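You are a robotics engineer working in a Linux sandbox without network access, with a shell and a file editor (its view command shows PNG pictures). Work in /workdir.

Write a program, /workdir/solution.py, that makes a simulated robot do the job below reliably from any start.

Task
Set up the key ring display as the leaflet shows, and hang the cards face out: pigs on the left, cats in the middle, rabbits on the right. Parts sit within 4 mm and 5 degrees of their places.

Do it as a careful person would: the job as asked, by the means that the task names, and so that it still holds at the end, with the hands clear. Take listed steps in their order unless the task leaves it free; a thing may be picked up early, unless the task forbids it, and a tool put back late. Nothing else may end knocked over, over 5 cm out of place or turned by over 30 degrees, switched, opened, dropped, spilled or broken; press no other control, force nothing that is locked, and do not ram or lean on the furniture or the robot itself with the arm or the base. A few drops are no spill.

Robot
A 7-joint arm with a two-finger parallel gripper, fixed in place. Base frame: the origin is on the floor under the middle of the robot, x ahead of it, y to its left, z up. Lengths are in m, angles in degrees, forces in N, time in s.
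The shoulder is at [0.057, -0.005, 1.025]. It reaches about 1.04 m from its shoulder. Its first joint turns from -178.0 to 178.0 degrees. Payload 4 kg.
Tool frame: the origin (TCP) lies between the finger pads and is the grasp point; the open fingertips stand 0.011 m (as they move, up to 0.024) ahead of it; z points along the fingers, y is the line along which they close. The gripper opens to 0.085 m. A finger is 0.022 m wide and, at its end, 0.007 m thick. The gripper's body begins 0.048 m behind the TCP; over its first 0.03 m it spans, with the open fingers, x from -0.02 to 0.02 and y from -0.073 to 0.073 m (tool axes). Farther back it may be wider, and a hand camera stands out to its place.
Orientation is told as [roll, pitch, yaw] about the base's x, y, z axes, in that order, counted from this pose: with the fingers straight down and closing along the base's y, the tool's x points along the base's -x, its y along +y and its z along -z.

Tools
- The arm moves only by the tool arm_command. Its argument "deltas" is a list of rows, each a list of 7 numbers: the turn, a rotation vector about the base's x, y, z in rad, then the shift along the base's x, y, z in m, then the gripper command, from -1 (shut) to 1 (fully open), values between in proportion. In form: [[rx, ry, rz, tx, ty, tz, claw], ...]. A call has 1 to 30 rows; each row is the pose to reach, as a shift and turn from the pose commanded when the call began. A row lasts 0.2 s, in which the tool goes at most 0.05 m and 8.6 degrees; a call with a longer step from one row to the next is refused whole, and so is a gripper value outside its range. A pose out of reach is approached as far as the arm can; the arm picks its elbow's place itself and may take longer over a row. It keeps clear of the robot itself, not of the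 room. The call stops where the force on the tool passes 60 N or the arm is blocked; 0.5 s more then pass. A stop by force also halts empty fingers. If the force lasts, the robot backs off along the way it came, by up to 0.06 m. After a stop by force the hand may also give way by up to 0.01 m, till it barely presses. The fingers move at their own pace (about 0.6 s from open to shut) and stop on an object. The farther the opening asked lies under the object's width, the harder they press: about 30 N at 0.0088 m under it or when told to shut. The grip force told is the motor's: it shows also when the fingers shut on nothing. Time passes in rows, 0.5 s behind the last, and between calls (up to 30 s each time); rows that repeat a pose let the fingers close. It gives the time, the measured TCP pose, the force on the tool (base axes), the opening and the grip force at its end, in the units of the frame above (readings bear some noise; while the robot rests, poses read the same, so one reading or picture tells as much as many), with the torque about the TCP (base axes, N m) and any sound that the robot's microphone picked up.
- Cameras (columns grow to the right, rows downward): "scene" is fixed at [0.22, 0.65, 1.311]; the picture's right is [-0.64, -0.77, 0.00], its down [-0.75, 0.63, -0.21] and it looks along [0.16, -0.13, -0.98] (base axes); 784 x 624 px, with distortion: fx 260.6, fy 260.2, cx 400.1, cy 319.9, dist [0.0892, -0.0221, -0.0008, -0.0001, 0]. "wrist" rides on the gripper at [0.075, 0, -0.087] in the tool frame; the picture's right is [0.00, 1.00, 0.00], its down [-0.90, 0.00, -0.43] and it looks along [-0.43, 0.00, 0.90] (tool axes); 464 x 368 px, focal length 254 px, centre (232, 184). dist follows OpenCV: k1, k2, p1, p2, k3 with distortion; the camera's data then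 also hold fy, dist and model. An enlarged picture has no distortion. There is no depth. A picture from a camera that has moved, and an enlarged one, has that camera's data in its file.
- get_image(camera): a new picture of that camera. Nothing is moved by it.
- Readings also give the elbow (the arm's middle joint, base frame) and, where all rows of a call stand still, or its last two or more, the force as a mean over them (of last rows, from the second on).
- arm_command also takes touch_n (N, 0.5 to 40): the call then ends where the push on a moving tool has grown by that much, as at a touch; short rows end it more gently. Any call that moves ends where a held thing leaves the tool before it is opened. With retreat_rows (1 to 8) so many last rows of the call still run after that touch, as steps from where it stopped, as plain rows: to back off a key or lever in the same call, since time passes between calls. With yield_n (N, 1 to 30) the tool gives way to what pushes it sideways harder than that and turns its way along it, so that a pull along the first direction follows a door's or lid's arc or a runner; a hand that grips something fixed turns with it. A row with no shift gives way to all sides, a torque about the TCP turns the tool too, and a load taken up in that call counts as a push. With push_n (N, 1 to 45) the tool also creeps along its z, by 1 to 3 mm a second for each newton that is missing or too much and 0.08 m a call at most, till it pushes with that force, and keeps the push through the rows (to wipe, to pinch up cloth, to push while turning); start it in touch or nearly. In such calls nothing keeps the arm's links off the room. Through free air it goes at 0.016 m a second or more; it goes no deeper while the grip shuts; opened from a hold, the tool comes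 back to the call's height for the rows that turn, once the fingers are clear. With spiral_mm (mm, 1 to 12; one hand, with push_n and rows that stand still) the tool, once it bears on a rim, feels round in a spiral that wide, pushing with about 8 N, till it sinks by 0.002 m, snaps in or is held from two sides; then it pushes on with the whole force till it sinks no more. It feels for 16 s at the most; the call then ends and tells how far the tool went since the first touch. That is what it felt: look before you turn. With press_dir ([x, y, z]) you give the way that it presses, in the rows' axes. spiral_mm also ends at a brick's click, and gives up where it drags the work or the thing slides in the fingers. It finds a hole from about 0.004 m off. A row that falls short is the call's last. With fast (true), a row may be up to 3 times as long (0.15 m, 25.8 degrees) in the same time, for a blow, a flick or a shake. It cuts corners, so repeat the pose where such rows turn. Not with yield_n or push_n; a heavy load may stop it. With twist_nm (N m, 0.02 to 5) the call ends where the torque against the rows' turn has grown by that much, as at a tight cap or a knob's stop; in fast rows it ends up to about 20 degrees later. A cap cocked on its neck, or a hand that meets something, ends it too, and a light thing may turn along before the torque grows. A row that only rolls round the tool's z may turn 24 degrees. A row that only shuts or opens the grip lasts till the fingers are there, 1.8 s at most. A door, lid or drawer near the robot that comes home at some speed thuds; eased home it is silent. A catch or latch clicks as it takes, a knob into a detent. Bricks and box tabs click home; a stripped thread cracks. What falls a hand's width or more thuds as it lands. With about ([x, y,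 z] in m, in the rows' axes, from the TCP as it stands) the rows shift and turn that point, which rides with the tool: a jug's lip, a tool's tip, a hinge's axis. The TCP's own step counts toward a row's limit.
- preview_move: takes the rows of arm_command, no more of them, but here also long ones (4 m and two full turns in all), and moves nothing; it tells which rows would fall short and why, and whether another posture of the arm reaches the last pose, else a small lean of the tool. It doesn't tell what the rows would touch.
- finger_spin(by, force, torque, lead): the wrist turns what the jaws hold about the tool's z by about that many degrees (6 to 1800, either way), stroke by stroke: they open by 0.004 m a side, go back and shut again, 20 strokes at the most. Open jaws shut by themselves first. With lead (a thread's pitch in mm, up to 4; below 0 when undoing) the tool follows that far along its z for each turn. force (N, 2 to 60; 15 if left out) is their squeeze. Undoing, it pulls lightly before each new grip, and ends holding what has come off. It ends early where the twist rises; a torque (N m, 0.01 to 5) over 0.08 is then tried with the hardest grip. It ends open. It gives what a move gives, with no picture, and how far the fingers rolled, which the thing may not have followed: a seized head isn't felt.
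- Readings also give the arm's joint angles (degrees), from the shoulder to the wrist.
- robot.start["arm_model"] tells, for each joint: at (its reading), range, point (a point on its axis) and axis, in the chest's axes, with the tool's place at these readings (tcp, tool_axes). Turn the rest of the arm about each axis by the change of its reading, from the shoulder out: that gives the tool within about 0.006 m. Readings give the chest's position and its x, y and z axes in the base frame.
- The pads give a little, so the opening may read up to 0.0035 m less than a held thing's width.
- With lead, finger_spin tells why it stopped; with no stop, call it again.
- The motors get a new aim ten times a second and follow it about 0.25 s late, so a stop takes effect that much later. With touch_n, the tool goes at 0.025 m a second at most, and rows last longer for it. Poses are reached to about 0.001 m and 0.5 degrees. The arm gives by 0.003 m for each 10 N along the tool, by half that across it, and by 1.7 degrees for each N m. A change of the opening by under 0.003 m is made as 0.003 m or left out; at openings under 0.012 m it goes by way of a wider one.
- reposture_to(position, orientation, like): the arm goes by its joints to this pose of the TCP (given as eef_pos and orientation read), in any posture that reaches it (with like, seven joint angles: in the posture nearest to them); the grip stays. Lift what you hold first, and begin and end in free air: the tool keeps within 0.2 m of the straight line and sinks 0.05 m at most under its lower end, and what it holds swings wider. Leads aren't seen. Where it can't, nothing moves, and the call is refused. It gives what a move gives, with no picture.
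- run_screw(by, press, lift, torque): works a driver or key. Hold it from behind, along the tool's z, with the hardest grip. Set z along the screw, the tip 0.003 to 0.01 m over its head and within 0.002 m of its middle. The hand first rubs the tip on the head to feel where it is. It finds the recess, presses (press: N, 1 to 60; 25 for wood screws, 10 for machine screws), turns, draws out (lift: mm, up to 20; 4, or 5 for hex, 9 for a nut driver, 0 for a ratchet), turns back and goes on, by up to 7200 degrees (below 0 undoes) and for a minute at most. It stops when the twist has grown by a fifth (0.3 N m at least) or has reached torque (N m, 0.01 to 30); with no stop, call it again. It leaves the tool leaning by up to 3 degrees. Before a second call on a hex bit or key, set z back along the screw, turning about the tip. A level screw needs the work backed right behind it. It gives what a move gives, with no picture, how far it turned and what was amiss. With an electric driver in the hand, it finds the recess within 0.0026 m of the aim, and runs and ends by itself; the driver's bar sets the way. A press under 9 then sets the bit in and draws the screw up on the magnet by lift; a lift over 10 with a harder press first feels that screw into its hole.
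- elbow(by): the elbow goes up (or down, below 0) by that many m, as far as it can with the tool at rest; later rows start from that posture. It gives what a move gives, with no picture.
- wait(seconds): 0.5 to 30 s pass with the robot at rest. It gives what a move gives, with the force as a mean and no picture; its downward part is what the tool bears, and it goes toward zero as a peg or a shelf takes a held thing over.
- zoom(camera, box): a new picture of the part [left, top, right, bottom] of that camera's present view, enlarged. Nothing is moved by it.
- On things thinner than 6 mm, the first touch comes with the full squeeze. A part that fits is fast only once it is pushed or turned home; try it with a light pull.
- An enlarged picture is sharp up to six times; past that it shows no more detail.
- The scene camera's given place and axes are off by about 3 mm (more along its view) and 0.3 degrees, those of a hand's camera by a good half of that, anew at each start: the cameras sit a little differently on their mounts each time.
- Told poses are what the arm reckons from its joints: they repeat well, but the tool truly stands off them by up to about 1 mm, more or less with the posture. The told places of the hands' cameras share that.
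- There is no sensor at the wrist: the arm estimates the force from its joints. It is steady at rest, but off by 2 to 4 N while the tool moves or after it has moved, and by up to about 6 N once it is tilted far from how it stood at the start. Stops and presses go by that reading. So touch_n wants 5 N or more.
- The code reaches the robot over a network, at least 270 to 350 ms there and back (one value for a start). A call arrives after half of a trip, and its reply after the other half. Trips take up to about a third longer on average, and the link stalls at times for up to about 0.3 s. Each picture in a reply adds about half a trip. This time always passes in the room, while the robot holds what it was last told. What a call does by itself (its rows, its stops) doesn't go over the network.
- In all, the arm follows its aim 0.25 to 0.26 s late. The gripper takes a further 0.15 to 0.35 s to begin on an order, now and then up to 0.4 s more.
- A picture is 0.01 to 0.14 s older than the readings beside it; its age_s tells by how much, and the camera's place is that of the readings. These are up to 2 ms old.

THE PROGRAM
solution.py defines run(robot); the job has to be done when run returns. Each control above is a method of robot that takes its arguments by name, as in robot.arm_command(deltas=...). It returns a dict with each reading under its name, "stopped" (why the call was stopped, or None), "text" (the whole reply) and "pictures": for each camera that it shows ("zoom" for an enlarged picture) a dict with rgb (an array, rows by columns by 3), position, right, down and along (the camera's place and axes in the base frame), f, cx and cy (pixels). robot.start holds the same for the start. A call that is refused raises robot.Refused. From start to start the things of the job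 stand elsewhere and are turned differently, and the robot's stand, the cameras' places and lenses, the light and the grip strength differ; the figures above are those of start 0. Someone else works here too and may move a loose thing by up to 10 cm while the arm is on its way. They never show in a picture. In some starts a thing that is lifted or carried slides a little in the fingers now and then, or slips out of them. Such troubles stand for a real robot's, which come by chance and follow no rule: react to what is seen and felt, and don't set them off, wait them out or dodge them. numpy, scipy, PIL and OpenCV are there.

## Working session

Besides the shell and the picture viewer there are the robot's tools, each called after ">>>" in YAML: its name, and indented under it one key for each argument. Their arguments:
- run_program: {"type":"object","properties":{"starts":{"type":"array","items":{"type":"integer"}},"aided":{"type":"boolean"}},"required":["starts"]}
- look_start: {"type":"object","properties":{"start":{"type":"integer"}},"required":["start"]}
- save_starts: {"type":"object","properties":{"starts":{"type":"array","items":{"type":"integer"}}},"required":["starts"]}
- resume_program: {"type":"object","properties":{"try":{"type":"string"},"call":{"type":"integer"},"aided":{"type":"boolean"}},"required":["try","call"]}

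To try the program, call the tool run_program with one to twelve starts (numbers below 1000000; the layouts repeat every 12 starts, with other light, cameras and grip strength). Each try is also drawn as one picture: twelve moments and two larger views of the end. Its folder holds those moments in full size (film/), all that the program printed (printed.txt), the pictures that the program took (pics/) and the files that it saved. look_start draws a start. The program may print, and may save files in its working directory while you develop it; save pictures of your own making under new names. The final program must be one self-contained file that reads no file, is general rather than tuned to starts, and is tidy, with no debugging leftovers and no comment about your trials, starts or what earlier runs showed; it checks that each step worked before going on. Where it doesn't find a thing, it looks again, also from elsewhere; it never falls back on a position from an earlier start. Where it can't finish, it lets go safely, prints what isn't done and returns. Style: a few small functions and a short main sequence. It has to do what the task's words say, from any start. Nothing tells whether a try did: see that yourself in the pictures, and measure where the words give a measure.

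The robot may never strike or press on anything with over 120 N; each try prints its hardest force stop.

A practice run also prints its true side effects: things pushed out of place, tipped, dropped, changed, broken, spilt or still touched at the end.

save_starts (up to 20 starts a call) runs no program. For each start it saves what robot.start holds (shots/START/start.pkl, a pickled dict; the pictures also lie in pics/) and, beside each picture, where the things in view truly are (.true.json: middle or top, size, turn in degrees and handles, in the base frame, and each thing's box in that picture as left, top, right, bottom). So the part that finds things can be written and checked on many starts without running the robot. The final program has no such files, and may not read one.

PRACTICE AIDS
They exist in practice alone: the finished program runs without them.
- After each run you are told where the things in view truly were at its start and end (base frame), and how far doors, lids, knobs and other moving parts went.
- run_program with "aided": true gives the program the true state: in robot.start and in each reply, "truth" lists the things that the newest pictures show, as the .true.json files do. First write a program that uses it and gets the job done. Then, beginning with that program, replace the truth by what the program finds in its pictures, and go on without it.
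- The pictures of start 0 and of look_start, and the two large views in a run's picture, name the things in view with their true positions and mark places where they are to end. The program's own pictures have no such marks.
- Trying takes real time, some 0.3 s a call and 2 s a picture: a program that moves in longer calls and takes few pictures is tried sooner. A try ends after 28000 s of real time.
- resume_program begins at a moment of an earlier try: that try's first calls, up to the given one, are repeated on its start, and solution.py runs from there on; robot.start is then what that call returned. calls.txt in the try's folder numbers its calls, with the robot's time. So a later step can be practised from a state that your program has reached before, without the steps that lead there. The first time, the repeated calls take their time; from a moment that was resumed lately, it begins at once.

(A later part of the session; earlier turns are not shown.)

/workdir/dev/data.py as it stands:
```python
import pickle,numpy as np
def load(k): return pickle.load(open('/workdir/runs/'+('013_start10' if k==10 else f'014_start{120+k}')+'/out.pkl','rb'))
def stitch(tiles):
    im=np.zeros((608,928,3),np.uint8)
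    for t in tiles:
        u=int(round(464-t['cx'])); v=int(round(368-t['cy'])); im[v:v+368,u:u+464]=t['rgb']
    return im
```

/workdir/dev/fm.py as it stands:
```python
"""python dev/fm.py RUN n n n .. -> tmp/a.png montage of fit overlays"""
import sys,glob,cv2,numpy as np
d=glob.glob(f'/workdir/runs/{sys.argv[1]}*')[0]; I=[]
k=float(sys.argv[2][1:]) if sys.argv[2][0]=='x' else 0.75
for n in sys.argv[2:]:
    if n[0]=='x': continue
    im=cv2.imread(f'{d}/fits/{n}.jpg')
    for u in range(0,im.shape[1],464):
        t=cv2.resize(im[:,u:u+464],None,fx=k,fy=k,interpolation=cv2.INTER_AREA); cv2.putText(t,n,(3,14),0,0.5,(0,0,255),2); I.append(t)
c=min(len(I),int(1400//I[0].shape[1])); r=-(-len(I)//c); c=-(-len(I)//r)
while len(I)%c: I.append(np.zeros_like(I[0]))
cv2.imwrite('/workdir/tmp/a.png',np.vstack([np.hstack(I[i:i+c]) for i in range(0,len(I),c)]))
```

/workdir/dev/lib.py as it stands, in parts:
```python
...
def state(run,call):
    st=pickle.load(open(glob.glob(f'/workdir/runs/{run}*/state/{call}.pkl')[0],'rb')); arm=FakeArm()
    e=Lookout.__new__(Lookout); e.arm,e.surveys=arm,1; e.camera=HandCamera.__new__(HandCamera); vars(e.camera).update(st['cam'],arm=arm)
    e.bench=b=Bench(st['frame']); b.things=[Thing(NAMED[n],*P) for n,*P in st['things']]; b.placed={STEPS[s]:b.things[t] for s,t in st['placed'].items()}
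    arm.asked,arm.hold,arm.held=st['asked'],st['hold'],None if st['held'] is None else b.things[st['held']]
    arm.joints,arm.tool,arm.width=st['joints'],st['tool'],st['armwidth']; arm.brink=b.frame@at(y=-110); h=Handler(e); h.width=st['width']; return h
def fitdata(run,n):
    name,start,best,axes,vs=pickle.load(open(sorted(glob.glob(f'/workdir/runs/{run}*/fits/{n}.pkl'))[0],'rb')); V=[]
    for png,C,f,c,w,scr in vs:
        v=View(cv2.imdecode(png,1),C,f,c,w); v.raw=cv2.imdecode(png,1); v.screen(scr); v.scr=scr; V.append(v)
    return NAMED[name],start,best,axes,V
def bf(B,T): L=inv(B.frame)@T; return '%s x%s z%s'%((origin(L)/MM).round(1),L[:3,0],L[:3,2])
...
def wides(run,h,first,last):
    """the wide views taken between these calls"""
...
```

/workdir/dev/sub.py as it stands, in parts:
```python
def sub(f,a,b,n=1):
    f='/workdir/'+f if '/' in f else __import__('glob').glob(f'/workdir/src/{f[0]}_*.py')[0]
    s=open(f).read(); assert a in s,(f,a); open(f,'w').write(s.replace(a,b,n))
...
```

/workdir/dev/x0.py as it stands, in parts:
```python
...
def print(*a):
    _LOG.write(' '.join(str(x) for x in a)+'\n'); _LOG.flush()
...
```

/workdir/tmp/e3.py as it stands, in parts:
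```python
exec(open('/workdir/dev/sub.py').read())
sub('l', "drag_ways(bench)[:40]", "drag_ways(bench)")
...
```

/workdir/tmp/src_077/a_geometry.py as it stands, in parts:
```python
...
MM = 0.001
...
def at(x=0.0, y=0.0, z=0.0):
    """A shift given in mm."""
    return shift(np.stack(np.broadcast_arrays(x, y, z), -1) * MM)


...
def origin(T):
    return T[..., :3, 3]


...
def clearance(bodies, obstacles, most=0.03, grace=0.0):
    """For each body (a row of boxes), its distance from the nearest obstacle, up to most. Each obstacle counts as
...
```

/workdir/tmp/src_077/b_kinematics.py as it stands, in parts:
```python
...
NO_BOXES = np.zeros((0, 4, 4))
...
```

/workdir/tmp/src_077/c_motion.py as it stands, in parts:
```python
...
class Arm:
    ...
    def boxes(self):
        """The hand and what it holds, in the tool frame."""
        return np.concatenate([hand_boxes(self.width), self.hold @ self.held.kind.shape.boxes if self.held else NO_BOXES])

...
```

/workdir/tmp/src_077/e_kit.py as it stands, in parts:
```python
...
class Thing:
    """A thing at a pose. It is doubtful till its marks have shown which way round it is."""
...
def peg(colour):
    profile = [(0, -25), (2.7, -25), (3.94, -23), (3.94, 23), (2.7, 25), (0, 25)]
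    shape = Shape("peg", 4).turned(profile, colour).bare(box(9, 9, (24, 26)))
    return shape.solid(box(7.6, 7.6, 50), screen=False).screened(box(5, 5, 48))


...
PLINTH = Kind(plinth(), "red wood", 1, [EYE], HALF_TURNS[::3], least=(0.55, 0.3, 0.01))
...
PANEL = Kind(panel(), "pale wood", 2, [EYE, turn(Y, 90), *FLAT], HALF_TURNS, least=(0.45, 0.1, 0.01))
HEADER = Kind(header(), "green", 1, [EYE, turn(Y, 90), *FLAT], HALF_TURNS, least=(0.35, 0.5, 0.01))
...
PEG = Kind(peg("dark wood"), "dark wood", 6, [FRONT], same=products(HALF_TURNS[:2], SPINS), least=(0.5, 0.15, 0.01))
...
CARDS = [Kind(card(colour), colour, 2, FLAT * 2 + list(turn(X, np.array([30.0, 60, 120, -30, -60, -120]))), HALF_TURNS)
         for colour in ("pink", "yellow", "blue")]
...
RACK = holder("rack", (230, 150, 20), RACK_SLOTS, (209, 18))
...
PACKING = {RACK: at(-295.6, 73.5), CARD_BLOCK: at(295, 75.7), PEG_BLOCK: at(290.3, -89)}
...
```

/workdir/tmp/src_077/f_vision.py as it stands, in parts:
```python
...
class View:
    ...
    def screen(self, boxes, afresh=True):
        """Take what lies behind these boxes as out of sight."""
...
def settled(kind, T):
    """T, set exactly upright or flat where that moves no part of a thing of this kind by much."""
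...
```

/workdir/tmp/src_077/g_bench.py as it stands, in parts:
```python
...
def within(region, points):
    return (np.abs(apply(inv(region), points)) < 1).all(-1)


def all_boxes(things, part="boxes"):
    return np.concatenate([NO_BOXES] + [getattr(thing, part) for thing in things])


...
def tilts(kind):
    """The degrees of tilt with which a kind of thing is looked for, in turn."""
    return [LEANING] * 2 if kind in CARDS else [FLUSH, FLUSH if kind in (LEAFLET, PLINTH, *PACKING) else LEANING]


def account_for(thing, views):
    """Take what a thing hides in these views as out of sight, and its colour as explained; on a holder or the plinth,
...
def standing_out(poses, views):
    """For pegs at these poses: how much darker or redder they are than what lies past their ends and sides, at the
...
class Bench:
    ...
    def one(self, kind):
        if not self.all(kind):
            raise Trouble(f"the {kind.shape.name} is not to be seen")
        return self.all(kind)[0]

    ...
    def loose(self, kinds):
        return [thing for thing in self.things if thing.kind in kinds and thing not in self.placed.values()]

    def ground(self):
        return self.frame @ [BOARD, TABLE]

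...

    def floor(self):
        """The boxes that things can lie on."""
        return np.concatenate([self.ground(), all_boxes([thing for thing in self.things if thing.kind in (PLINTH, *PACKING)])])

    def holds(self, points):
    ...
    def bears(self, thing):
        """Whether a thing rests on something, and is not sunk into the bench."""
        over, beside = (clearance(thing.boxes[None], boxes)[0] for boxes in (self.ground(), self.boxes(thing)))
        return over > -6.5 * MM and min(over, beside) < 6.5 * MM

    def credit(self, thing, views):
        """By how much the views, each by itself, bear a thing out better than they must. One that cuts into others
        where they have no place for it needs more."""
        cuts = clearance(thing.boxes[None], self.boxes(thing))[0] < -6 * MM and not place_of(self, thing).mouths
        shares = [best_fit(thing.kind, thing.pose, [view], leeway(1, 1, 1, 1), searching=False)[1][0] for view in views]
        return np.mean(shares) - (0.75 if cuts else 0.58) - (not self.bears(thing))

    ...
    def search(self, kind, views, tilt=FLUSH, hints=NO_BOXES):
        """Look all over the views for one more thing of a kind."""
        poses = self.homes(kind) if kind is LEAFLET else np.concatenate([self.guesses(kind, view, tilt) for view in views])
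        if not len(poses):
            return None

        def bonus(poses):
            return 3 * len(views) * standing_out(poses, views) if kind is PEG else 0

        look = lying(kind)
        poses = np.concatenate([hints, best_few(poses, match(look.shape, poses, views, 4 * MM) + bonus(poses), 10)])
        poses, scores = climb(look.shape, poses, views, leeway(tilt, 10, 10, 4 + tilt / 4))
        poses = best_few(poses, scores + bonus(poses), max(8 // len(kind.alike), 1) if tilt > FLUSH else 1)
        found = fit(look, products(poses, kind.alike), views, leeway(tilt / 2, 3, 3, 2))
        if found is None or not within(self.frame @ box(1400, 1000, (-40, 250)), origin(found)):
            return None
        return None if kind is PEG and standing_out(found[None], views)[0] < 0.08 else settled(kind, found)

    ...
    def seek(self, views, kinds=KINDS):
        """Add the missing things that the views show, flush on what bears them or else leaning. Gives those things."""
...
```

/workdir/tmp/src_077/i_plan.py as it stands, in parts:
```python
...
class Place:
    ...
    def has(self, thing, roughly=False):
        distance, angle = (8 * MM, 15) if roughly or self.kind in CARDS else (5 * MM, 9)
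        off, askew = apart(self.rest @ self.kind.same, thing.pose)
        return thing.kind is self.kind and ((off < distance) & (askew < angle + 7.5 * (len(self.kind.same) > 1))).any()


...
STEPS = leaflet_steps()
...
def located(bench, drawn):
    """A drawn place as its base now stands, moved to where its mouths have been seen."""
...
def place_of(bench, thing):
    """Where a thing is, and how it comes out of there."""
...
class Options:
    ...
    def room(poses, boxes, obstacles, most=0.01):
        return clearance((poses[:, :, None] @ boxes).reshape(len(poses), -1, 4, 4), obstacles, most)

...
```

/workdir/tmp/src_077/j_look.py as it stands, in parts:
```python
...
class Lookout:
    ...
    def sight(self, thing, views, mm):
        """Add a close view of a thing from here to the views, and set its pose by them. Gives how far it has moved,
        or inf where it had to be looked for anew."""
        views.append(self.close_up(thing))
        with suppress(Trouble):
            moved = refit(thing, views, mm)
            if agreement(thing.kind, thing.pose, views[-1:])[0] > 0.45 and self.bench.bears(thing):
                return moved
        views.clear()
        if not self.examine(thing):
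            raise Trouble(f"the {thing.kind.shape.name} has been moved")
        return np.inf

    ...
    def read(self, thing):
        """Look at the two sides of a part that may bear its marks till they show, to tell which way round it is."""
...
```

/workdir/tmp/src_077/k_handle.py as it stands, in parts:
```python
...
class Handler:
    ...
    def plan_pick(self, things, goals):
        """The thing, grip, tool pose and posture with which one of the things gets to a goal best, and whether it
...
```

```bash
cd /workdir && export OMP_NUM_THREADS=1 OPENBLAS_NUM_THREADS=1 && awk '$1>=109 && $1<=230' runs/077_start67/log.txt | cut -c1-170 | grep -v "fit#.*plinth" | head -80; cat > tmp/nw3.py <<'E'
exec(open('/workdir/dev/lib.py').read())
h=state('077_start69',463); B=h.bench
kind,start,best,axes,V=fitdata('077_start69',219)
p=B.loose([PANEL])[0]; B.things.remove(p)
for t in B.things:
    if t.kind in (RACK,HEADER,PANEL): print(t.kind.shape.name,bf(B,t.pose))
t=Thing(PANEL,best); print(bf(B,best),B.credit(t,V),B.bears(t),[clearance(t.boxes[None],b) for b in (B.ground(),B.boxes(t))])
t=Thing(PANEL,settled(PANEL,best)); print(bf(B,t.pose),B.credit(t,V),B.bears(t))
E
python tmp/nw3.py
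```

```text
109 357s inspect plinth[0 40 13] x[1 0 0] z[0 0 1] 
111 361s carry_out step1 post
111 361s pick post[-292 -127 14] x[0 0 1] z[-1 0 0] grip30@[-8 0 25] z[-1 0 0] x[0 0 -1] 
114 367s fit#54 post [0.37 0] [0 0 0.2] [0.3 -0.1 0.5] ERR [-1.2 -65.1 -1.6]
114 367s fit#55 post [0.53 0.83] [-0.1 -0.1 -0.4] [19.8 13.5 0.7] ERR [2.8 -41.7 -1.4]
114 367s fit#56 post [0.58 0.82] [-6.5 -2.2 0.7] [35.6 -2.7 2.8] ERR [-36.5 -8.5 0.4]
114 368s fit#57 post [0.36 0.95] [-17.7 11 0.2] [28.2 5.6 -28.2] ERR [-41.4 -4.5 -30.2]
114 368s free step1 post[-110 51 117] x[1 0 0] z[0 0 1]
114 368s shove post[-290 -62 16] x[0 0 1] z[-1 0 0]
117 384s arm_command 17 F [1.9 0.1 0.4] w0.0 STOP in row 9: the force on the tool chan 
118 387s arm_command 15 F [1.8 0.4 0.6] w0.0 STOP in row 3: the force on the tool chan 
124 414s fit#58 post [0.55 0.98] [-0.1 0 0.2] [0.2 0.7 -0.7] ERR [0.2 -3.9 -4.9]
124 415s fit#59 post [0.59 0.92] [70 -66.6 -1.5] [1 1.3 0.9] ERR [0.3 10.6 -5.8]
124 415s fit#60 post [0.93 1] [0.7 0 0.2] [-0.2 -0.1 0.3] ERR [0.2 10.4 -5.5]
124 415s fit#61 post [0.51 0.9] [-0.9 1.4 0.4] [1 0.2 -0.9] ERR [0.9 11.5 -6.7]
124 415s examine post[-331 -60 16] x[0 0 1] z[-1 0 0] -> GONE ERR [-36.9 1.6 0.2]
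124 415s TROUBLE Trouble('the post has gone astray') ['carry_out', 'fe', 'fetch', 'free', 'shove']
124 415s look_over
144 448s recall 
144 451s inspect header[-295 18 33] x[-1 0 0] z[0 0 1] 
146 457s fit#62 header [0.91 0.92] [0 0.2 -0.6] [-0.1 -0.3 -0.6] 
146 459s inspect post[-287 -104 15] x[0 0 1] z[-1 0 0] 
148 466s fit#63 post [0.44 0.39] [-0.2 0.1 -0.1] [-0.3 -0.5 1.1] ERR [6.5 -43 -0.3]
148 466s fit#64 post [0.72 0.4] [0 -0.1 0] [12.3 -2.7 1.2] ERR [16.9 -35.6 -0.2]
148 466s fit#65 post [0.55 0.73] [-1 2.5 4.3] [19.1 -5.5 -1.2] ERR [22.7 -30.8 0.2]
148 467s fit#66 post [0.51 0.89] [23.4 -12.5 1] [55.4 16.9 -2.5] ERR [27.1 6.7 -1.3]
148 483s inspect post[-293 -61 13] x[0 -0.1 1] z[-1 0 0] 
152 500s fit#67 post [0.47 0.47] [0 -1.1 0.4] [0.5 -0.5 1.1] ERR [1.8 0.5 -2.3]
152 500s fit#68 post [0.88 0.54] [-1.5 3.7 0] [-0.3 -0.6 4.1] ERR [1.3 -0.1 0.7]
152 500s missing [] undone [1, 2, 3, 4, 5, 6, 7, 8, 9, 10, 11, 12, 13, 14, 15, 16, 17, 18, 19]
152 500s set_plinth 
152 500s carry_out step1 post
152 500s free step1 post[-110 51 117] x[1 0 0] z[0 0 1]
152 500s shove post[-293 -61 17] x[0 0 1] z[-1 0 0]
163 540s fit#69 post [0.86 0.49] [0.3 0.4 0.1] [-1 -0.6 -0.8] ERR [0.7 0.2 0.1]
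163 542s fit#70 post [0.8 0.57] [-0.9 0.4 0.3] [0 -0.3 1.2] ERR [0.6 0.7 0]
163 542s fit#71 post [0.9 0.63] [0.5 -0.2 0] [-0.2 0.4 0.3] ERR [0.3 0.3 0.4]
163 542s fit#72 post [0.89 0.43] [-0.5 0.3 0.2] [0.7 0 0.7] ERR [1.2 0.7 0.7]
163 542s fit#73 post [0.91 0.63] [0.6 -0.2 0] [-0.4 0 0.3] ERR [0.3 0.4 0.3]
163 543s fit#74 post [0.89 0.43] [-0.5 0.3 0.1] [0.4 -0.4 0.7] ERR [1.2 0.7 0.8]
163 543s examine post[-244 -62 17] x[0 0 1] z[-1 0 0] -> post[-251 -62 16] x[0 0 1] z[-1 0 0] ERR [0.6 0.7 0]
163 543s read post[-251 -62 16] x[0 0 1] z[-1 0 0]
165 550s fit#75 post [0.81 0.29] [-0.1 0 0.1] [-1.3 0.3 0] ERR [-0.5 0 0]
165 550s free step1 post[-110 51 117] x[1 0 0] z[0 0 1]
165 550s shove post[-252 -62 16] x[0 0 1] z[-1 0 0]
168 563s arm_command 17 F [1.6 0.4 -1.2] w0.0 STOP in row 10: the force on the tool cha 
169 567s arm_command 14 F [1.6 -0.3 -1.3] w0.0 STOP in row 3: the force on the tool chan 
170 573s arm_command 9 F [3.1 -1.2 4.1] w0.0 
176 589s fit#76 post [0.85 0.61] [0.4 0 0.1] [0.3 -0.5 -0.5] ERR [0.6 -0.5 -1.1]
176 590s fit#77 post [0.83 0.65] [0.8 0.5 179.8] [1.4 -1.9 0.1] ERR [-0.7 -0.5 -1.1]
176 590s fit#78 post [0.92 0.51] [-0.2 0.5 -0.1] [0.4 0.7 1.4] ERR [0.4 0.2 0.4]
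176 590s fit#79 post [0.88 0.73] [1.4 0.9 0.3] [0 -0.2 1.4] ERR [0.8 -0.7 0.3]
176 591s fit#80 post [0.9 0.51] [-0.4 0.1 0.1] [-0.2 0.5 0.5] ERR [-1.2 -0.3 -0.6]
176 591s fit#81 post [0.88 0.73] [1.2 0.7 0.2] [0.9 -1.1 1.3] ERR [0.7 -0.7 0.3]
176 591s examine post[-281 -62 16] x[0 0 1] z[-1 0 0] -> post[-251 -63 15] x[0 0 1] z[-1 0 0] ERR [0.6 -0.5 -1.1]
176 591s read post[-251 -63 15] x[0 0 1] z[-1 0 0]
178 599s fit#82 post [0.81 0.5] [0 0.2 0] [-0.6 0.9 0.3] ERR [-0.4 -0.2 -0.8]
178 599s free step1 post[-110 51 117] x[1 0 0] z[0 0 1]
178 599s shove post[-252 -63 15] x[0 0 1] z[-1 0 0]
189 640s fit#83 post [0.88 0.62] [-0.8 -0.1 -0.1] [-0.7 0.1 -0.4] ERR [0.8 -1.4 -0.9]
189 642s fit#84 post [0.88 0.62] [-1.6 1.1 0.6] [-0.7 0 0] ERR [0.8 -1.4 -0.9]
189 642s fit#85 post [0.94 0.47] [-0.2 0.7 -0.2] [0.6 0.3 1] ERR [1 -0.7 0.1]
189 642s fit#86 post [0.89 0.7] [-0.1 0.5 0] [-0.4 -0.1 1] ERR [0.6 -1.7 0]
189 642s fit#87 post [0.94 0.47] [-0.2 0.7 -0.2] [0.6 0.3 1] ERR [1 -0.7 0.1]
189 642s fit#88 post [0.89 0.7] [-0.1 0.5 0] [-0.4 0 1] ERR [0.6 -1.7 0]
189 642s examine post[-288 -61 15] x[0 0 1] z[-1 0 0] -> post[-280 -62 15] x[0 0 1] z[-1 0 0] ERR [0.8 -1.4 -0.9]
189 642s read post[-280 -62 15] x[0 0 1] z[-1 0 0]
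191 651s fit#89 post [0.79 0.5] [0.1 0.3 0] [-0.2 0.6 0.3] ERR [0.2 -1.1 -0.6]
191 652s fit#90 post [0.79 0.5] [0.1 0.3 0] [-0.2 0.6 0.3] ERR [0.2 -1.1 -0.6]
191 652s free step1 post[-110 51 117] x[1 0 0] z[0 0 1]
191 652s shove post[-280 -61 15] x[0 0 1] z[-1 0 0]
204 699s fit#91 post [0.86 0.53] [-0.4 -0.4 -0.1] [0 -0.4 -0.6] ERR [1.2 -0.5 -0.7]
204 700s fit#92 post [0.76 0.59] [4.8 -5.4 0.1] [2 1.1 -2.3] ERR [2.1 4.8 -4.1]
204 700s fit#93 post [0.87 0.58] [0.4 0.2 0.1] [-0.1 0 0.6] ERR [1.1 -0.6 -0.1]
204 700s fit#94 post [0.89 0.48] [-0.3 0.3 0] [0.4 0.4 1.1] ERR [1.1 0.1 0.4]
204 700s fit#95 post [0.87 0.69] [0 0.5 0] [0.5 -0.3 -1] ERR [2.7 4.9 -5.1]
204 700s fit#96 post [0.71 0.55] [-0.2 -0.6 0.3] [0 0.4 0.4] ERR [1.8 5 -3.7]
204 700s examine post[-342 -61 15] x[0 0 1] z[-1 0 0] -> post[-332 -60 15] x[0 0 1] z[-1 0 0] ERR [1.2 -0.5 -0.7]
204 700s read post[-332 -60 15] x[0 0 1] z[-1 0 0]
206 705s fit#97 post [0.81 0.34] [0.2 0.2 0] [-0.5 0.5 -0.1] ERR [0.4 -0.6 -0.8]
rack [294.8  67.   -2.6] x[-1. -0. -0.] z[-0.  0.  1.]
panel [-1.4 47.5 73.8] x[ 1.   -0.02  0.  ] z[0. 0. 1.]
header [-289.7   24.6   32.7] x[-1.    0.01 -0.  ] z[-0. -0.  1.]
[-265.9  134.6   58.1] x[ 1.   -0.    0.08] z[-0.08 -0.03  1.  ] -0.8132403269403793 False [array([0.01]), array([0.03])]
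[-265.9  134.6   58.1] x[ 1.   -0.    0.08] z[-0.08 -0.03  1.  ] -0.8132403269403793 False
```

```bash
cd /workdir && export OMP_NUM_THREADS=1 OPENBLAS_NUM_THREADS=1 && awk '$1>=206 && $1<=330' runs/077_start67/log.txt | cut -c1-170 | grep -v "fit#\|arm_comm" | head -30; python dev/fm.py 077_start67 x0.7 54 55 56 59 63 66 68 69
```

```text
206 707s pick post[-277 -97 16] x[0 0 1] z[-1 0 0] grip30@[-8 0 -90] z[-1 0 0] x[0 0 1] 
210 716s pick post[-268 -98 16] x[0 0 1] z[-1 0 0] grip30@[-8 0 -90] z[-1 0 0] x[0 0 -1] 
215 731s pick post[-258 -98 16] x[0 0 1] z[-1 0 0] grip30@[-8 0 -90] z[-1 0 0] x[0 0 1] 
224 750s grasp -> True w30.0 g25
226 756s put rest post[50 -52 15] x[0 0 1] z[-1 0 0] 
230 769s put rest post[50 -52 15] x[0 0 1] z[-1 0 0] 
237 790s release left -0.4
238 793s insert 0.0 -> True 
238 793s inspect post[50 -52 15] x[0 0 1] z[-1 0 0] 
240 796s pick post[51 -52 16] x[0 0 1] z[-1 0 0] grip30@[-7 0 -49] z[-0.9 0 -0.5] x[0.5 0 -0.9] 
249 816s grasp -> True w30.0 g29
251 820s put step1 post[-110 51 117] x[1 0 0] z[0 0 1] 
268 858s release left 3.0
269 863s insert 0.0 -> True 
271 866s carry_out step2 post
271 867s pick post[-333 -60 15] x[0 0 1] z[-1 0 0] grip30@[-8 0 -45] z[-1 0 0] x[0 0 -1] 
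282 885s grasp -> True w30.0 g24
284 892s put rest post[488 -48 6] x[0 0 1] z[0 -1 0] 
293 934s release left 1.9
294 937s insert 0.0 -> True 
294 937s inspect post[488 -48 6] x[0 0 1] z[0 -1 0] 
296 943s pick post[488 -48 7] x[0 0 1] z[0 -1 0] grip30@[-2 0 87] z[-0.3 0 -1] x[1 0 -0.3] 
308 966s grasp -> True w30.0 g24
310 970s put step2 post[111 55 117] x[-1 0 0] z[0 0 1] 
326 1015s release left 0.4
327 1019s insert 0.0 -> True 
329 1021s carry_out step3 panel
329 1023s pick panel[-295 72 50] x[1 0 0] z[0 0 1] grip15@[12 0 23] z[-0.5 0 -0.9] x[-0.9 0 0.5] 
```

View /workdir/tmp/a.png

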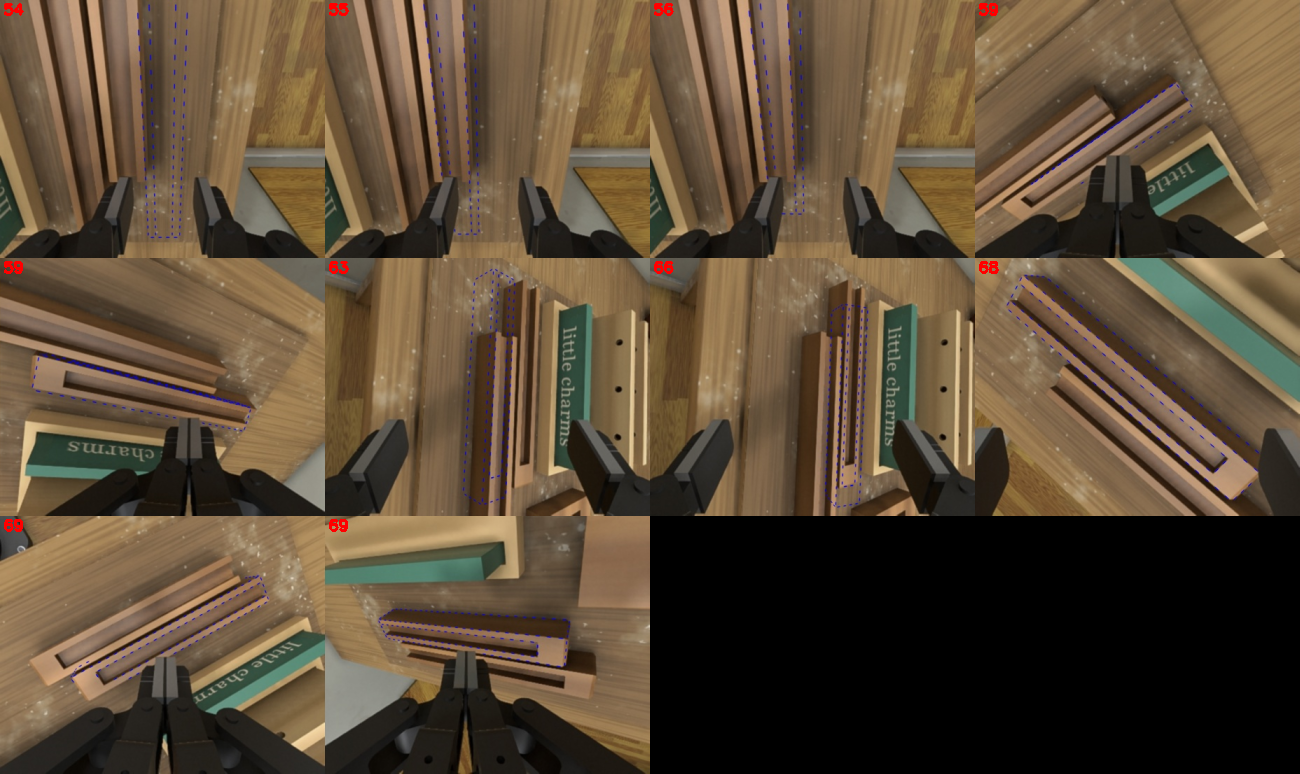

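```bash
cd /workdir && f(){ echo "== $1"; awk -v a=$2 -v b=$3 '$1>=a && $1<=b' runs/077_start$1/log.txt | cut -c1-170 | grep -v "PEGS" | grep -v "$4"; }; f 65 536 650 "fit#.*\(plinth\|post\|panel\|header\)"; f 71 950 966 xxx; f 71 1085 1104 xxx; f 66 1020 1035 xxx;  f 65 168 290 "fit#"
```

```text
== 65
538 1527s fit#214 finial [0.71 0.83] [-0.1 -0.1 -0.6] [0.2 -0.2 0] 
538 1530s fit#215 finial [0.74 0.83] [-17 17.2 1.8] [0.4 -0.4 0.3] 
538 1531s fit#216 finial [0.74 0.75] [-0.3 -0.5 0.3] [0.1 0 0] 
538 1531s fit#217 finial [0.73 0.88] [-0.1 0 -0.3] [-0.2 0.1 0.1] 
538 1531s fit#218 finial [0.77 0.73] [-0.1 -0.1 0.1] [0.2 -0.2 0.1] 
538 1531s fit#219 finial [0.74 0.9] [0 0 -0.2] [-0.3 0.2 0.1] 
538 1531s examine finial[79 252 0] x[0.2 -1 0] z[-1 -0.2 0.1] -> finial[80 252 3] x[0.1 -0.9 0.4] z[-1 -0.1 0.1] 
538 1531s missing [] undone [6, 7, 8, 9, 10, 11, 12, 13, 14, 15, 16, 17, 18, 19]
538 1531s carry_out step6 finial
538 1531s pick finial[41 -87 11] x[-0.3 -0.5 0.8] z[-0.8 0.5 0.1] grip21@[-5 0 -2] z[-0.7 0 -0.7] x[-0.7 0 0.7] 
544 1543s fit#220 finial [0.92 0.76] [-2.4 -0.4 -2.2] [-0.9 2.3 0.7] 
546 1545s fit#221 finial [0.87 0.64] [-1.1 0 1] [0.2 -0.5 -0.4] 
548 1548s arm_command 8 F [2.2 -0.6 0.4] w27.9 STOP in row 8: the force on the tool chan 
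549 1550s arm_command 3 F [1.9 -0.4 2.1] w27.9 STOP in row 3: the force on the tool chan 
550 1555s TROUBLE Trouble('the finial could not be taken') ['carry_out', 'fe', 'fetch', 'bring', 'pick']
551 1556s look_over
586 1676s recall 
586 1724s missing [] undone [6, 7, 8, 9, 10, 11, 12, 13, 14, 15, 16, 17, 18, 19]
586 1724s carry_out step6 finial
586 1727s pick finial[39 -86 11] x[-0.3 -0.5 0.8] z[-0.8 0.6 0] grip21@[-5 0 -2] z[-0.7 0 -0.7] x[-0.7 0 0.7] 
590 1743s fit#230 finial [0.91 0.73] [-2.3 -0.5 -2.2] [-0.1 -0.1 0.2] 
592 1745s fit#231 finial [0.9 0.64] [-0.5 -0.1 0.8] [0.2 -0.4 -0.1] 
594 1749s arm_command 7 F [3.2 -0.4 0.4] w28.8 STOP in row 7: the force on the tool chan 
595 1752s arm_command 4 F [4.5 -1.7 2.6] w28.3 STOP in row 3: the force on the tool chan 
596 1756s TROUBLE Trouble('the finial could not be taken') ['carry_out', 'fe', 'fetch', 'bring', 'pick']
597 1758s look_over
637 1852s recall 
637 1873s missing [] undone [6, 7, 8, 9, 10, 11, 12, 13, 14, 15, 16, 17, 18, 19]
637 1873s carry_out step6 finial
637 1875s pick finial[40 -86 11] x[-0.4 -0.4 0.8] z[-0.8 0.6 -0.1] grip21@[-6 0 0] z[-1 0 0] x[0 0 1] 
640 1889s fit#241 finial [0.85 0.95] [3.2 -0.1 3.1] [0.1 -0.9 0.1] 
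642 1890s fit#242 finial [0.85 0.94] [2 0 0.2] [0 0.1 0.2] 
645 1896s grasp -> True w20.4 g10
647 1899s fit#243 finial [0.73 0.75] [0 0 0] [0.5 0 0] 
647 1899s fit#244 finial [0.73 0.75] [0 0 0] [0.5 0 0] 
647 1900s put rest finial[-100 -78 11] x[0 1 0] z[1 0 0.1] 
649 1911s fit#245 finial [0.75 0.74] [0 0 0] [0.2 0.3 0] 
649 1911s fit#246 finial [0.75 0.74] [0 0 0] [0.2 0.3 0] 
== 71
951 2308s fit#427 plinth [0.8 0.94] [-0.2 0.1 0.1] [-0.9 -0.8 0.7] ERR [1.8 -1.5 -0.6]
951 2308s fit#428 plinth [0.8 0.94] [-0.2 0.1 0.1] [-0.9 -0.7 0.7] ERR [1.7 -1.5 -0.6]
952 2309s fit#429 peg [0.54 1.5] [2 3 0.1] [0.8 -0.5 1.5] ERR [0.3 -2.3 -0.9]
953 2310s fit#430 peg [0.6 0.9] [1.2 2 0] [0.5 -0.3 0.9] ERR [-0.2 -1.6 -0.8]
954 2311s fit#431 peg [0.35 1.5] [2 2.5 0] [0.6 -0.5 1.5] ERR [0.4 -1.4 -0.9]
955 2312s carry_out step16 peg
955 2322s pick peg[311 -79 24] x[0 -0.7 0.7] z[-1 0 0] grip50@[-4 0 0] z[1 0 0] x[0 1 0] 
959 2333s fit#432 peg [0.86 0.82] [-0.1 -0.2 0.1] [-0.1 -0.9 0.9] ERR [0.7 -0.8 0.1]
961 2335s fit#433 peg [0.86 0.79] [-0.2 0.1 0] [0 0 0] ERR [0.7 -0.8 0.2]
964 2340s grasp -> False w41.2 g0
965 2345s TROUBLE Trouble('the peg could not be taken') ['carry_out', 'fe', 'fetch', 'bring', 'pick']
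966 2346s look_over
== 71
1085 2582s fit#489 plinth [0.81 0.68] [-0.1 0 0.3] [-0.2 -0.9 0.4] ERR [1.6 -1.3 -0.2]
1086 2583s fit#490 peg [0.47 0.8] [1.1 3 0] [0.7 -0.3 0.8] ERR [0.2 -0.5 -0.3]
1090 2597s carry_out step17 pink card
1090 2597s pick pink card[448 91 -1] x[-1 -0.2 0.2] z[0.2 -1 0] grip46@[0 -6 20] z[0 0.7 -0.7] x[0 0.7 0.7] 
1097 2615s fit#491 pink card [0.94 1] [-0.2 0.2 -0.6] [-0.3 0.1 -0.4] ERR [-1.8 -1 -7.2]
1099 2617s fit#492 pink card [0.92 1] [0 0.1 0] [0 0 0.1] ERR [-1.8 -1 -7.1]
1101 2621s arm_command 7 F [-1 -4.6 4.2] w53.6 
1102 2624s arm_command 4 F [0.8 -3.2 1.4] w40.9 STOP in row 3: the held thing left the to 
1102 2624s grasp -> False w40.9 g0
1103 2628s TROUBLE Trouble('the pink card could not be taken') ['carry_out', 'fe', 'fetch', 'bring', 'pick']
== 66
1020 2663s fit#419 peg [0.44 0.5] [0.7 0.5 0] [0.1 -0.2 0.5] ERR [-0.7 0.2 -1]
1024 2669s fit#420 plinth [0.71 0.94] [0.1 0 0.1] [0.1 -0.8 0.5] ERR [-0.2 -1 -0.4]
1024 2669s fit#421 plinth [0.7 0.95] [-0.1 0.1 0.1] [0 -1 0.5] ERR [-0.2 -1.1 -0.4]
1025 2670s fit#422 peg [0.56 0.3] [0.4 -0.5 0] [-0.1 -0.1 0.3] ERR [0.1 -1 -0.6]
1026 2672s carry_out step16 peg
1026 2678s pick peg[375 40 19] x[0 1 -0.2] z[1 0 0] grip50@[-4 0 0] z[1 0 0] x[0 1 0] 
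1030 2688s fit#423 peg [0.43 0] [-0.3 -0.2 0.1] [-0.2 -0.1 0.3] ERR [231.3 86.3 -6]
1030 2688s fit#424 peg [0.42 0] [0.1 0.1 -0.1] [-0.2 0.2 0.8] ERR [231.1 86.5 -5.5]
1030 2688s fit#425 peg [0.42 0] [-0.9 -0.3 -2.3] [-0.5 1.5 1.4] ERR [231.1 86.6 -5.1]
1030 2688s fit#426 peg [0.14 0] [1.2 5.4 17.3] [11.8 -11.6 1] ERR [259 89.1 -4.9]
1034 2698s fit#427 peg [0.58 0] [0 0 0] [0 0 0] ERR [167.5 71.5 -17.9]
1034 2699s fit#428 peg [0.42 0] [0 0 0] [0 0 0] ERR [164.5 71.4 -29.1]
1034 2699s examine peg[375 39 19] x[0 1 -0.2] z[1 0 0] -> GONE ERR [231.3 86.3 -6]
1034 2699s TROUBLE Trouble('the peg has been moved') ['carry_out', 'fe', 'fetch', 'bring', 'pick', 'sight']
1035 2702s look_over
== 65
168 576s TROUBLE Slipped('a thing slipped out of the fingers') ['carry_out', 'fe', 'fetch', 'bring', 'put', 'travel', 'reach', '<genexpr>', 'reposture', 'call', 'fingers'
168 576s look_over
192 623s recall 
192 635s rummage 
214 683s missing ['post'] undone [2, 3, 4, 5, 6, 7, 8, 9, 10, 11, 12, 13, 14, 15, 16, 17, 18, 19]
214 683s carry_out step2 post
214 683s TROUBLE Trouble('a post is not to be seen') ['carry_out', 'fe', 'fetch']
214 683s look_over
237 717s recall 
241 749s examine post[-10 49 45] x[-0.1 -1 0] z[-1 0.1 0] -> GONE ERR [0.3 -1 -0.9]
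246 765s examine post[-37 39 33] x[0 -1 0] z[1 0 0] -> GONE ERR [-27.4 -11.6 -12.6]
246 769s rummage 
268 817s examine post[-12 48 44] x[0.1 1 0] z[1 -0.1 0] -> post[-11 50 45] x[0.1 1 0] z[1 -0.1 0] ERR [-1.3 -0.3 -0.8]
268 817s missing [] undone [2, 3, 4, 5, 6, 7, 8, 9, 10, 11, 12, 13, 14, 15, 16, 17, 18, 19]
268 817s carry_out step2 post
268 817s read post[-11 50 45] x[0.1 1 0] z[1 -0.1 0]
270 823s pick post[-13 50 45] x[0.1 1 0] z[-1 0.1 0] grip30@[0 8 0] z[0 1 0] x[0 0 1] 
280 839s grasp -> True w30.0 g21
282 844s TROUBLE Trouble('there is no place for the post as it is held') ['carry_out', 'fe', 'fetch', 'bring', 'plan_put']
283 848s park post[16 20 93] x[0.1 1 0] z[-1 0.1 0]
283 849s set_down post[16 20 93] x[0.1 1 0] z[-1 0.1 0]
285 861s arm_command 27 F [1.2 -1.1 2.3] w30.0 STOP in row 19: the force on the tool cha 
286 863s arm_command 15 F [1 -1.1 2.8] w30.0 STOP in row 3: the force on the tool chan 
287 867s look_over
```

```bash
cd /workdir && export OMP_NUM_THREADS=1 OPENBLAS_NUM_THREADS=1 && grep -n "^def apply" -A4 src/a_geometry.py && grep -n "^def inv\|^inv\|import" src/a_geometry.py && cat > tmp/e.py <<'E'
exec(open('/workdir/dev/sub.py').read())
sub('i','''        distance, angle = (8 * MM, 15) if roughly or self.kind in CARDS else (5 * MM, 9)
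''','''        """Whether a thing is in this place. A card that hangs askew is, since it can be turned on its peg."""
        distance, angle = (8 * MM, 15) if roughly else (8 * MM, 40) if self.kind in CARDS else (5 * MM, 9)
''')
sub('g','''    def floor(self):
        """The boxes that things can lie on."""
        return np.concatenate([self.ground(), all_boxes([thing for thing in self.things if thing.kind in (PLINTH, *PACKING)])])
''','''    def blocks(self, without=None):
        return all_boxes([thing for thing in self.things if thing.kind in (PLINTH, *PACKING) and thing.kind is not without])

    def floor(self):
        """The boxes that things can lie on."""
        return np.concatenate([self.ground(), self.blocks()])

    def buried(self, kind, poses):
        """At which poses a thing would have its middle within a holder or the plinth, where only a peg finds room."""
        return within(at(z=-4) @ self.blocks(kind), origin(poses)).any(0) & (kind is not PEG)
''')
sub('g','''            return 3 * len(views) * standing_out(poses, views) if kind is PEG else 0
''','''            return 3 * len(views) * standing_out(poses, views) if kind is PEG else -99 * self.buried(kind, poses)
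''')
sub('g','''        return None if kind is PEG and standing_out(found[None], views)[0] < 0.08 else settled(kind, found)''',
'''        return settled(kind, found) if bonus(found[None])[0] >= 0.24 * len(views) * (kind is PEG) else None''')
sub('g','''        """At which poses a thing would have its middle within a holder or the plinth, where only a peg finds room."""
        return within(at(z=-4) @ self.blocks(kind), origin(poses)).any(0) & (kind is not PEG)
''','''        """At which poses a thing would have its middle within a holder or the plinth, where only a peg finds room."""
        return within(at(z=-4) @ self.blocks(kind), origin(poses)).any(0)
''')
sub('j','''views[-1:])[0] > 0.45 and''','''views[-1:])[0] > (0.45 if moved < 8 * MM else 0.65) and''')
E
python tmp/e.py; cat > tmp/nw3.py <<'E'
exec(open('/workdir/dev/lib.py').read())
h=state('077_start69',330); B=h.bench
print([(t.kind.shape.name,bf(B,t.pose)) for t in B.things if t.kind in (RACK,HEADER)])
B.things.remove(B.loose([PANEL])[0]); B.one(RACK).pose=B.frame@PACKING[RACK]; B.one(HEADER).pose=B.frame@at(-295,18.5,32)
def show(T): t=Thing(PANEL,T); return '%s cr %.2f'%(bf(B,T),B.credit(t,V))
for n in (142,209,219):
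    kind,start,best,axes,V=fitdata('077_start69',n)
    for v in V: v.screen(NO_BOXES)
    for o in B.things: account_for(o,V)
    for tilt in tilts(PANEL):
        T=B.search(PANEL,V,tilt,start[None]); print(n,tilt,T is not None and show(T))
for a in (270,344,405,470):
    V=wides('077_start69',h,a,a+28)[:4]
    for o in B.things: account_for(o,V)
    found=B.seek(V,[PANEL]); print(a,len(V),[bf(B,t.pose) for t in found])
    for t in found: B.things.remove(t)
p=Thing(PANEL,best); B.things.append(p); pl=h.plan_pick([p],[located(B,STEPS[4])]); print(pl and (pl[1].width,pl[1].flaw,pl[4]),place_of(B,p).depth)
E
python tmp/nw3.py; grep "examine" runs/077_start66/log.txt | cut -c1-170;  awk '$1==241' runs/077_start65/log.txt | cut -c1-150
```

```text
80:def apply(T, points):
81-    return points @ np.swapaxes(T[..., :3, :3], -1, -2) + T[..., None, :3, 3]
82-
83-
84-def products(*families):
7:import copy
8:import itertools
9:import warnings
10:from contextlib import contextmanager, suppress
11:from dataclasses import dataclass, field, replace
12:from functools import lru_cache
13:from operator import itemgetter
15:import cv2
16:import numpy as np
17:from numpy.linalg import inv, norm
18:from scipy.spatial.transform import Rotation
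[('rack', '[294.8  67.   -2.6] x[-1. -0. -0.] z[-0.  0.  1.]'), ('header', '[-289.8   31.3   33.8] x[ 1.   -0.01  0.01] z[-0.01 -0.24  0.97]')]
142 0.7 [-267.5  137.7   54.7] x[1.   0.03 0.03] z[-0.03 -0.03  1.  ] cr 0.04
142 12 [-266.9  135.7   57.7] x[1.   0.   0.08] z[-0.08 -0.03  1.  ] cr 0.16
209 0.7 [-266.7  137.3   56.4] x[1.   0.08 0.04] z[-0.04 -0.01  1.  ] cr -0.06
209 12 [-265.9  135.1   57.7] x[1.   0.01 0.08] z[-0.08 -0.03  1.  ] cr 0.11
219 0.7 [-265.9  134.5   58.1] x[ 1.   -0.    0.08] z[-0.08 -0.03  1.  ] cr 0.08
219 12 [-265.9  134.5   58.1] x[ 1.   -0.    0.08] z[-0.08 -0.03  1.  ] cr 0.08
270 4 ['[282.8  61.   16.5] x[-1.    0.02 -0.07] z[0.02 1.   0.04]']
344 4 ['[278.   55.7  34.5] x[-1.    0.01 -0.  ] z[-0.01 -1.   -0.  ]']
405 4 ['[-274.    39.5   46.4] x[-1.   -0.01  0.03] z[ 0.   -0.97 -0.25]']
470 4 ['[-272.3   40.3   21.7] x[ 1. -0. -0.] z[-0. -1. -0.]']
(0.015, np.float64(0.45164706301457513), np.True_) 0.01
25 98s examine header[-360 -14 26] x[-1 -0.1 0] z[0 0 1] -> header[-359 -13 25] x[1 0.1 0] z[0 0 -1] 
32 124s examine pink card[302 168 1] x[-0.2 0.9 -0.3] z[-1 -0.2 0.1] -> pink card[302 168 1] x[-0.2 0.9 -0.3] z[-1 -0.2 0] ERR [-1.4 -0.9 -0.7]
36 141s examine yellow card[335 193 5] x[0 -0.9 0.5] z[-1 0 0] -> yellow card[335 194 5] x[0 -0.9 0.5] z[-1 0 0] ERR [-1 -0.5 -0.2]
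40 155s examine blue card[177 162 1] x[-0.2 1 0] z[-1 -0.2 0] -> blue card[177 163 1] x[-0.2 1 0] z[-1 -0.2 0] ERR [-0.9 -0.6 0.3]
47 171s examine blue card[273 12 17] x[-0.6 -0.7 -0.2] z[-0.8 0.6 0.2] -> blue card[274 13 16] x[-0.6 -0.7 -0.2] z[-0.8 0.6 0.2] ERR [95.6 -149 2.9]
57 204s examine finial[142 95 23] x[0.6 -0.8 0] z[0 0 1] -> finial[143 96 23] x[0.9 0.4 0] z[0 0 1] 
63 228s examine finial[433 -7 23] x[-0.9 0.5 0] z[0 0 1] -> finial[434 -6 23] x[1 0.2 0] z[0 0 1] 
481 1317s examine peg[131 -70 5] x[0.9 -0.4 0] z[-0.4 -0.9 0] -> GONE ERR [-11.9 -22.5 -20.8]
486 1334s examine peg[372 43 26] x[0 -1 0] z[-1 0 0] -> peg[375 39 19] x[0 1 -0.2] z[1 0 0] ERR [57 101.2 -12.3]
650 1795s examine yellow card[377 202 1] x[-0.3 -0.9 0] z[-0.9 0.3 -0.2] -> yellow card[377 203 2] x[-0.3 -0.9 0] z[-0.9 0.3 -0.3] ERR [-1.2 0.2 0]
749 2116s examine blue card[-228 127 22] x[0.3 1 0] z[-1 0.3 0] -> blue card[-228 128 21] x[0.3 1 0] z[-1 0.3 0] ERR [-1.2 -1.2 -0.4]
1034 2699s examine peg[375 39 19] x[0 1 -0.2] z[1 0 0] -> GONE ERR [231.3 86.3 -6]
1091 2847s examine peg[142 -47 26] x[0.1 1 0] z[0 0 1] -> peg[143 -46 25] x[0.5 0.9 0] z[0 0 1] ERR [-0.4 0.8 -0.8]
241 748s fit#96 post [0.53 0.66] [0.4 -0.6 -0.1] [0.2 0.1 0.3] ERR [0.6 0.5 -0.3]
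241 749s fit#97 post [0.54 0.66] [0.8 -1.3 0] [0.7 -0.3 0.6] ERR [0.6 0.5 -0.2]
241 749s examine post[-10 49 45] x[-0.1 -1 0] z[-1 0.1 0] -> GONE ERR [0.3 -1 -0.9]
```

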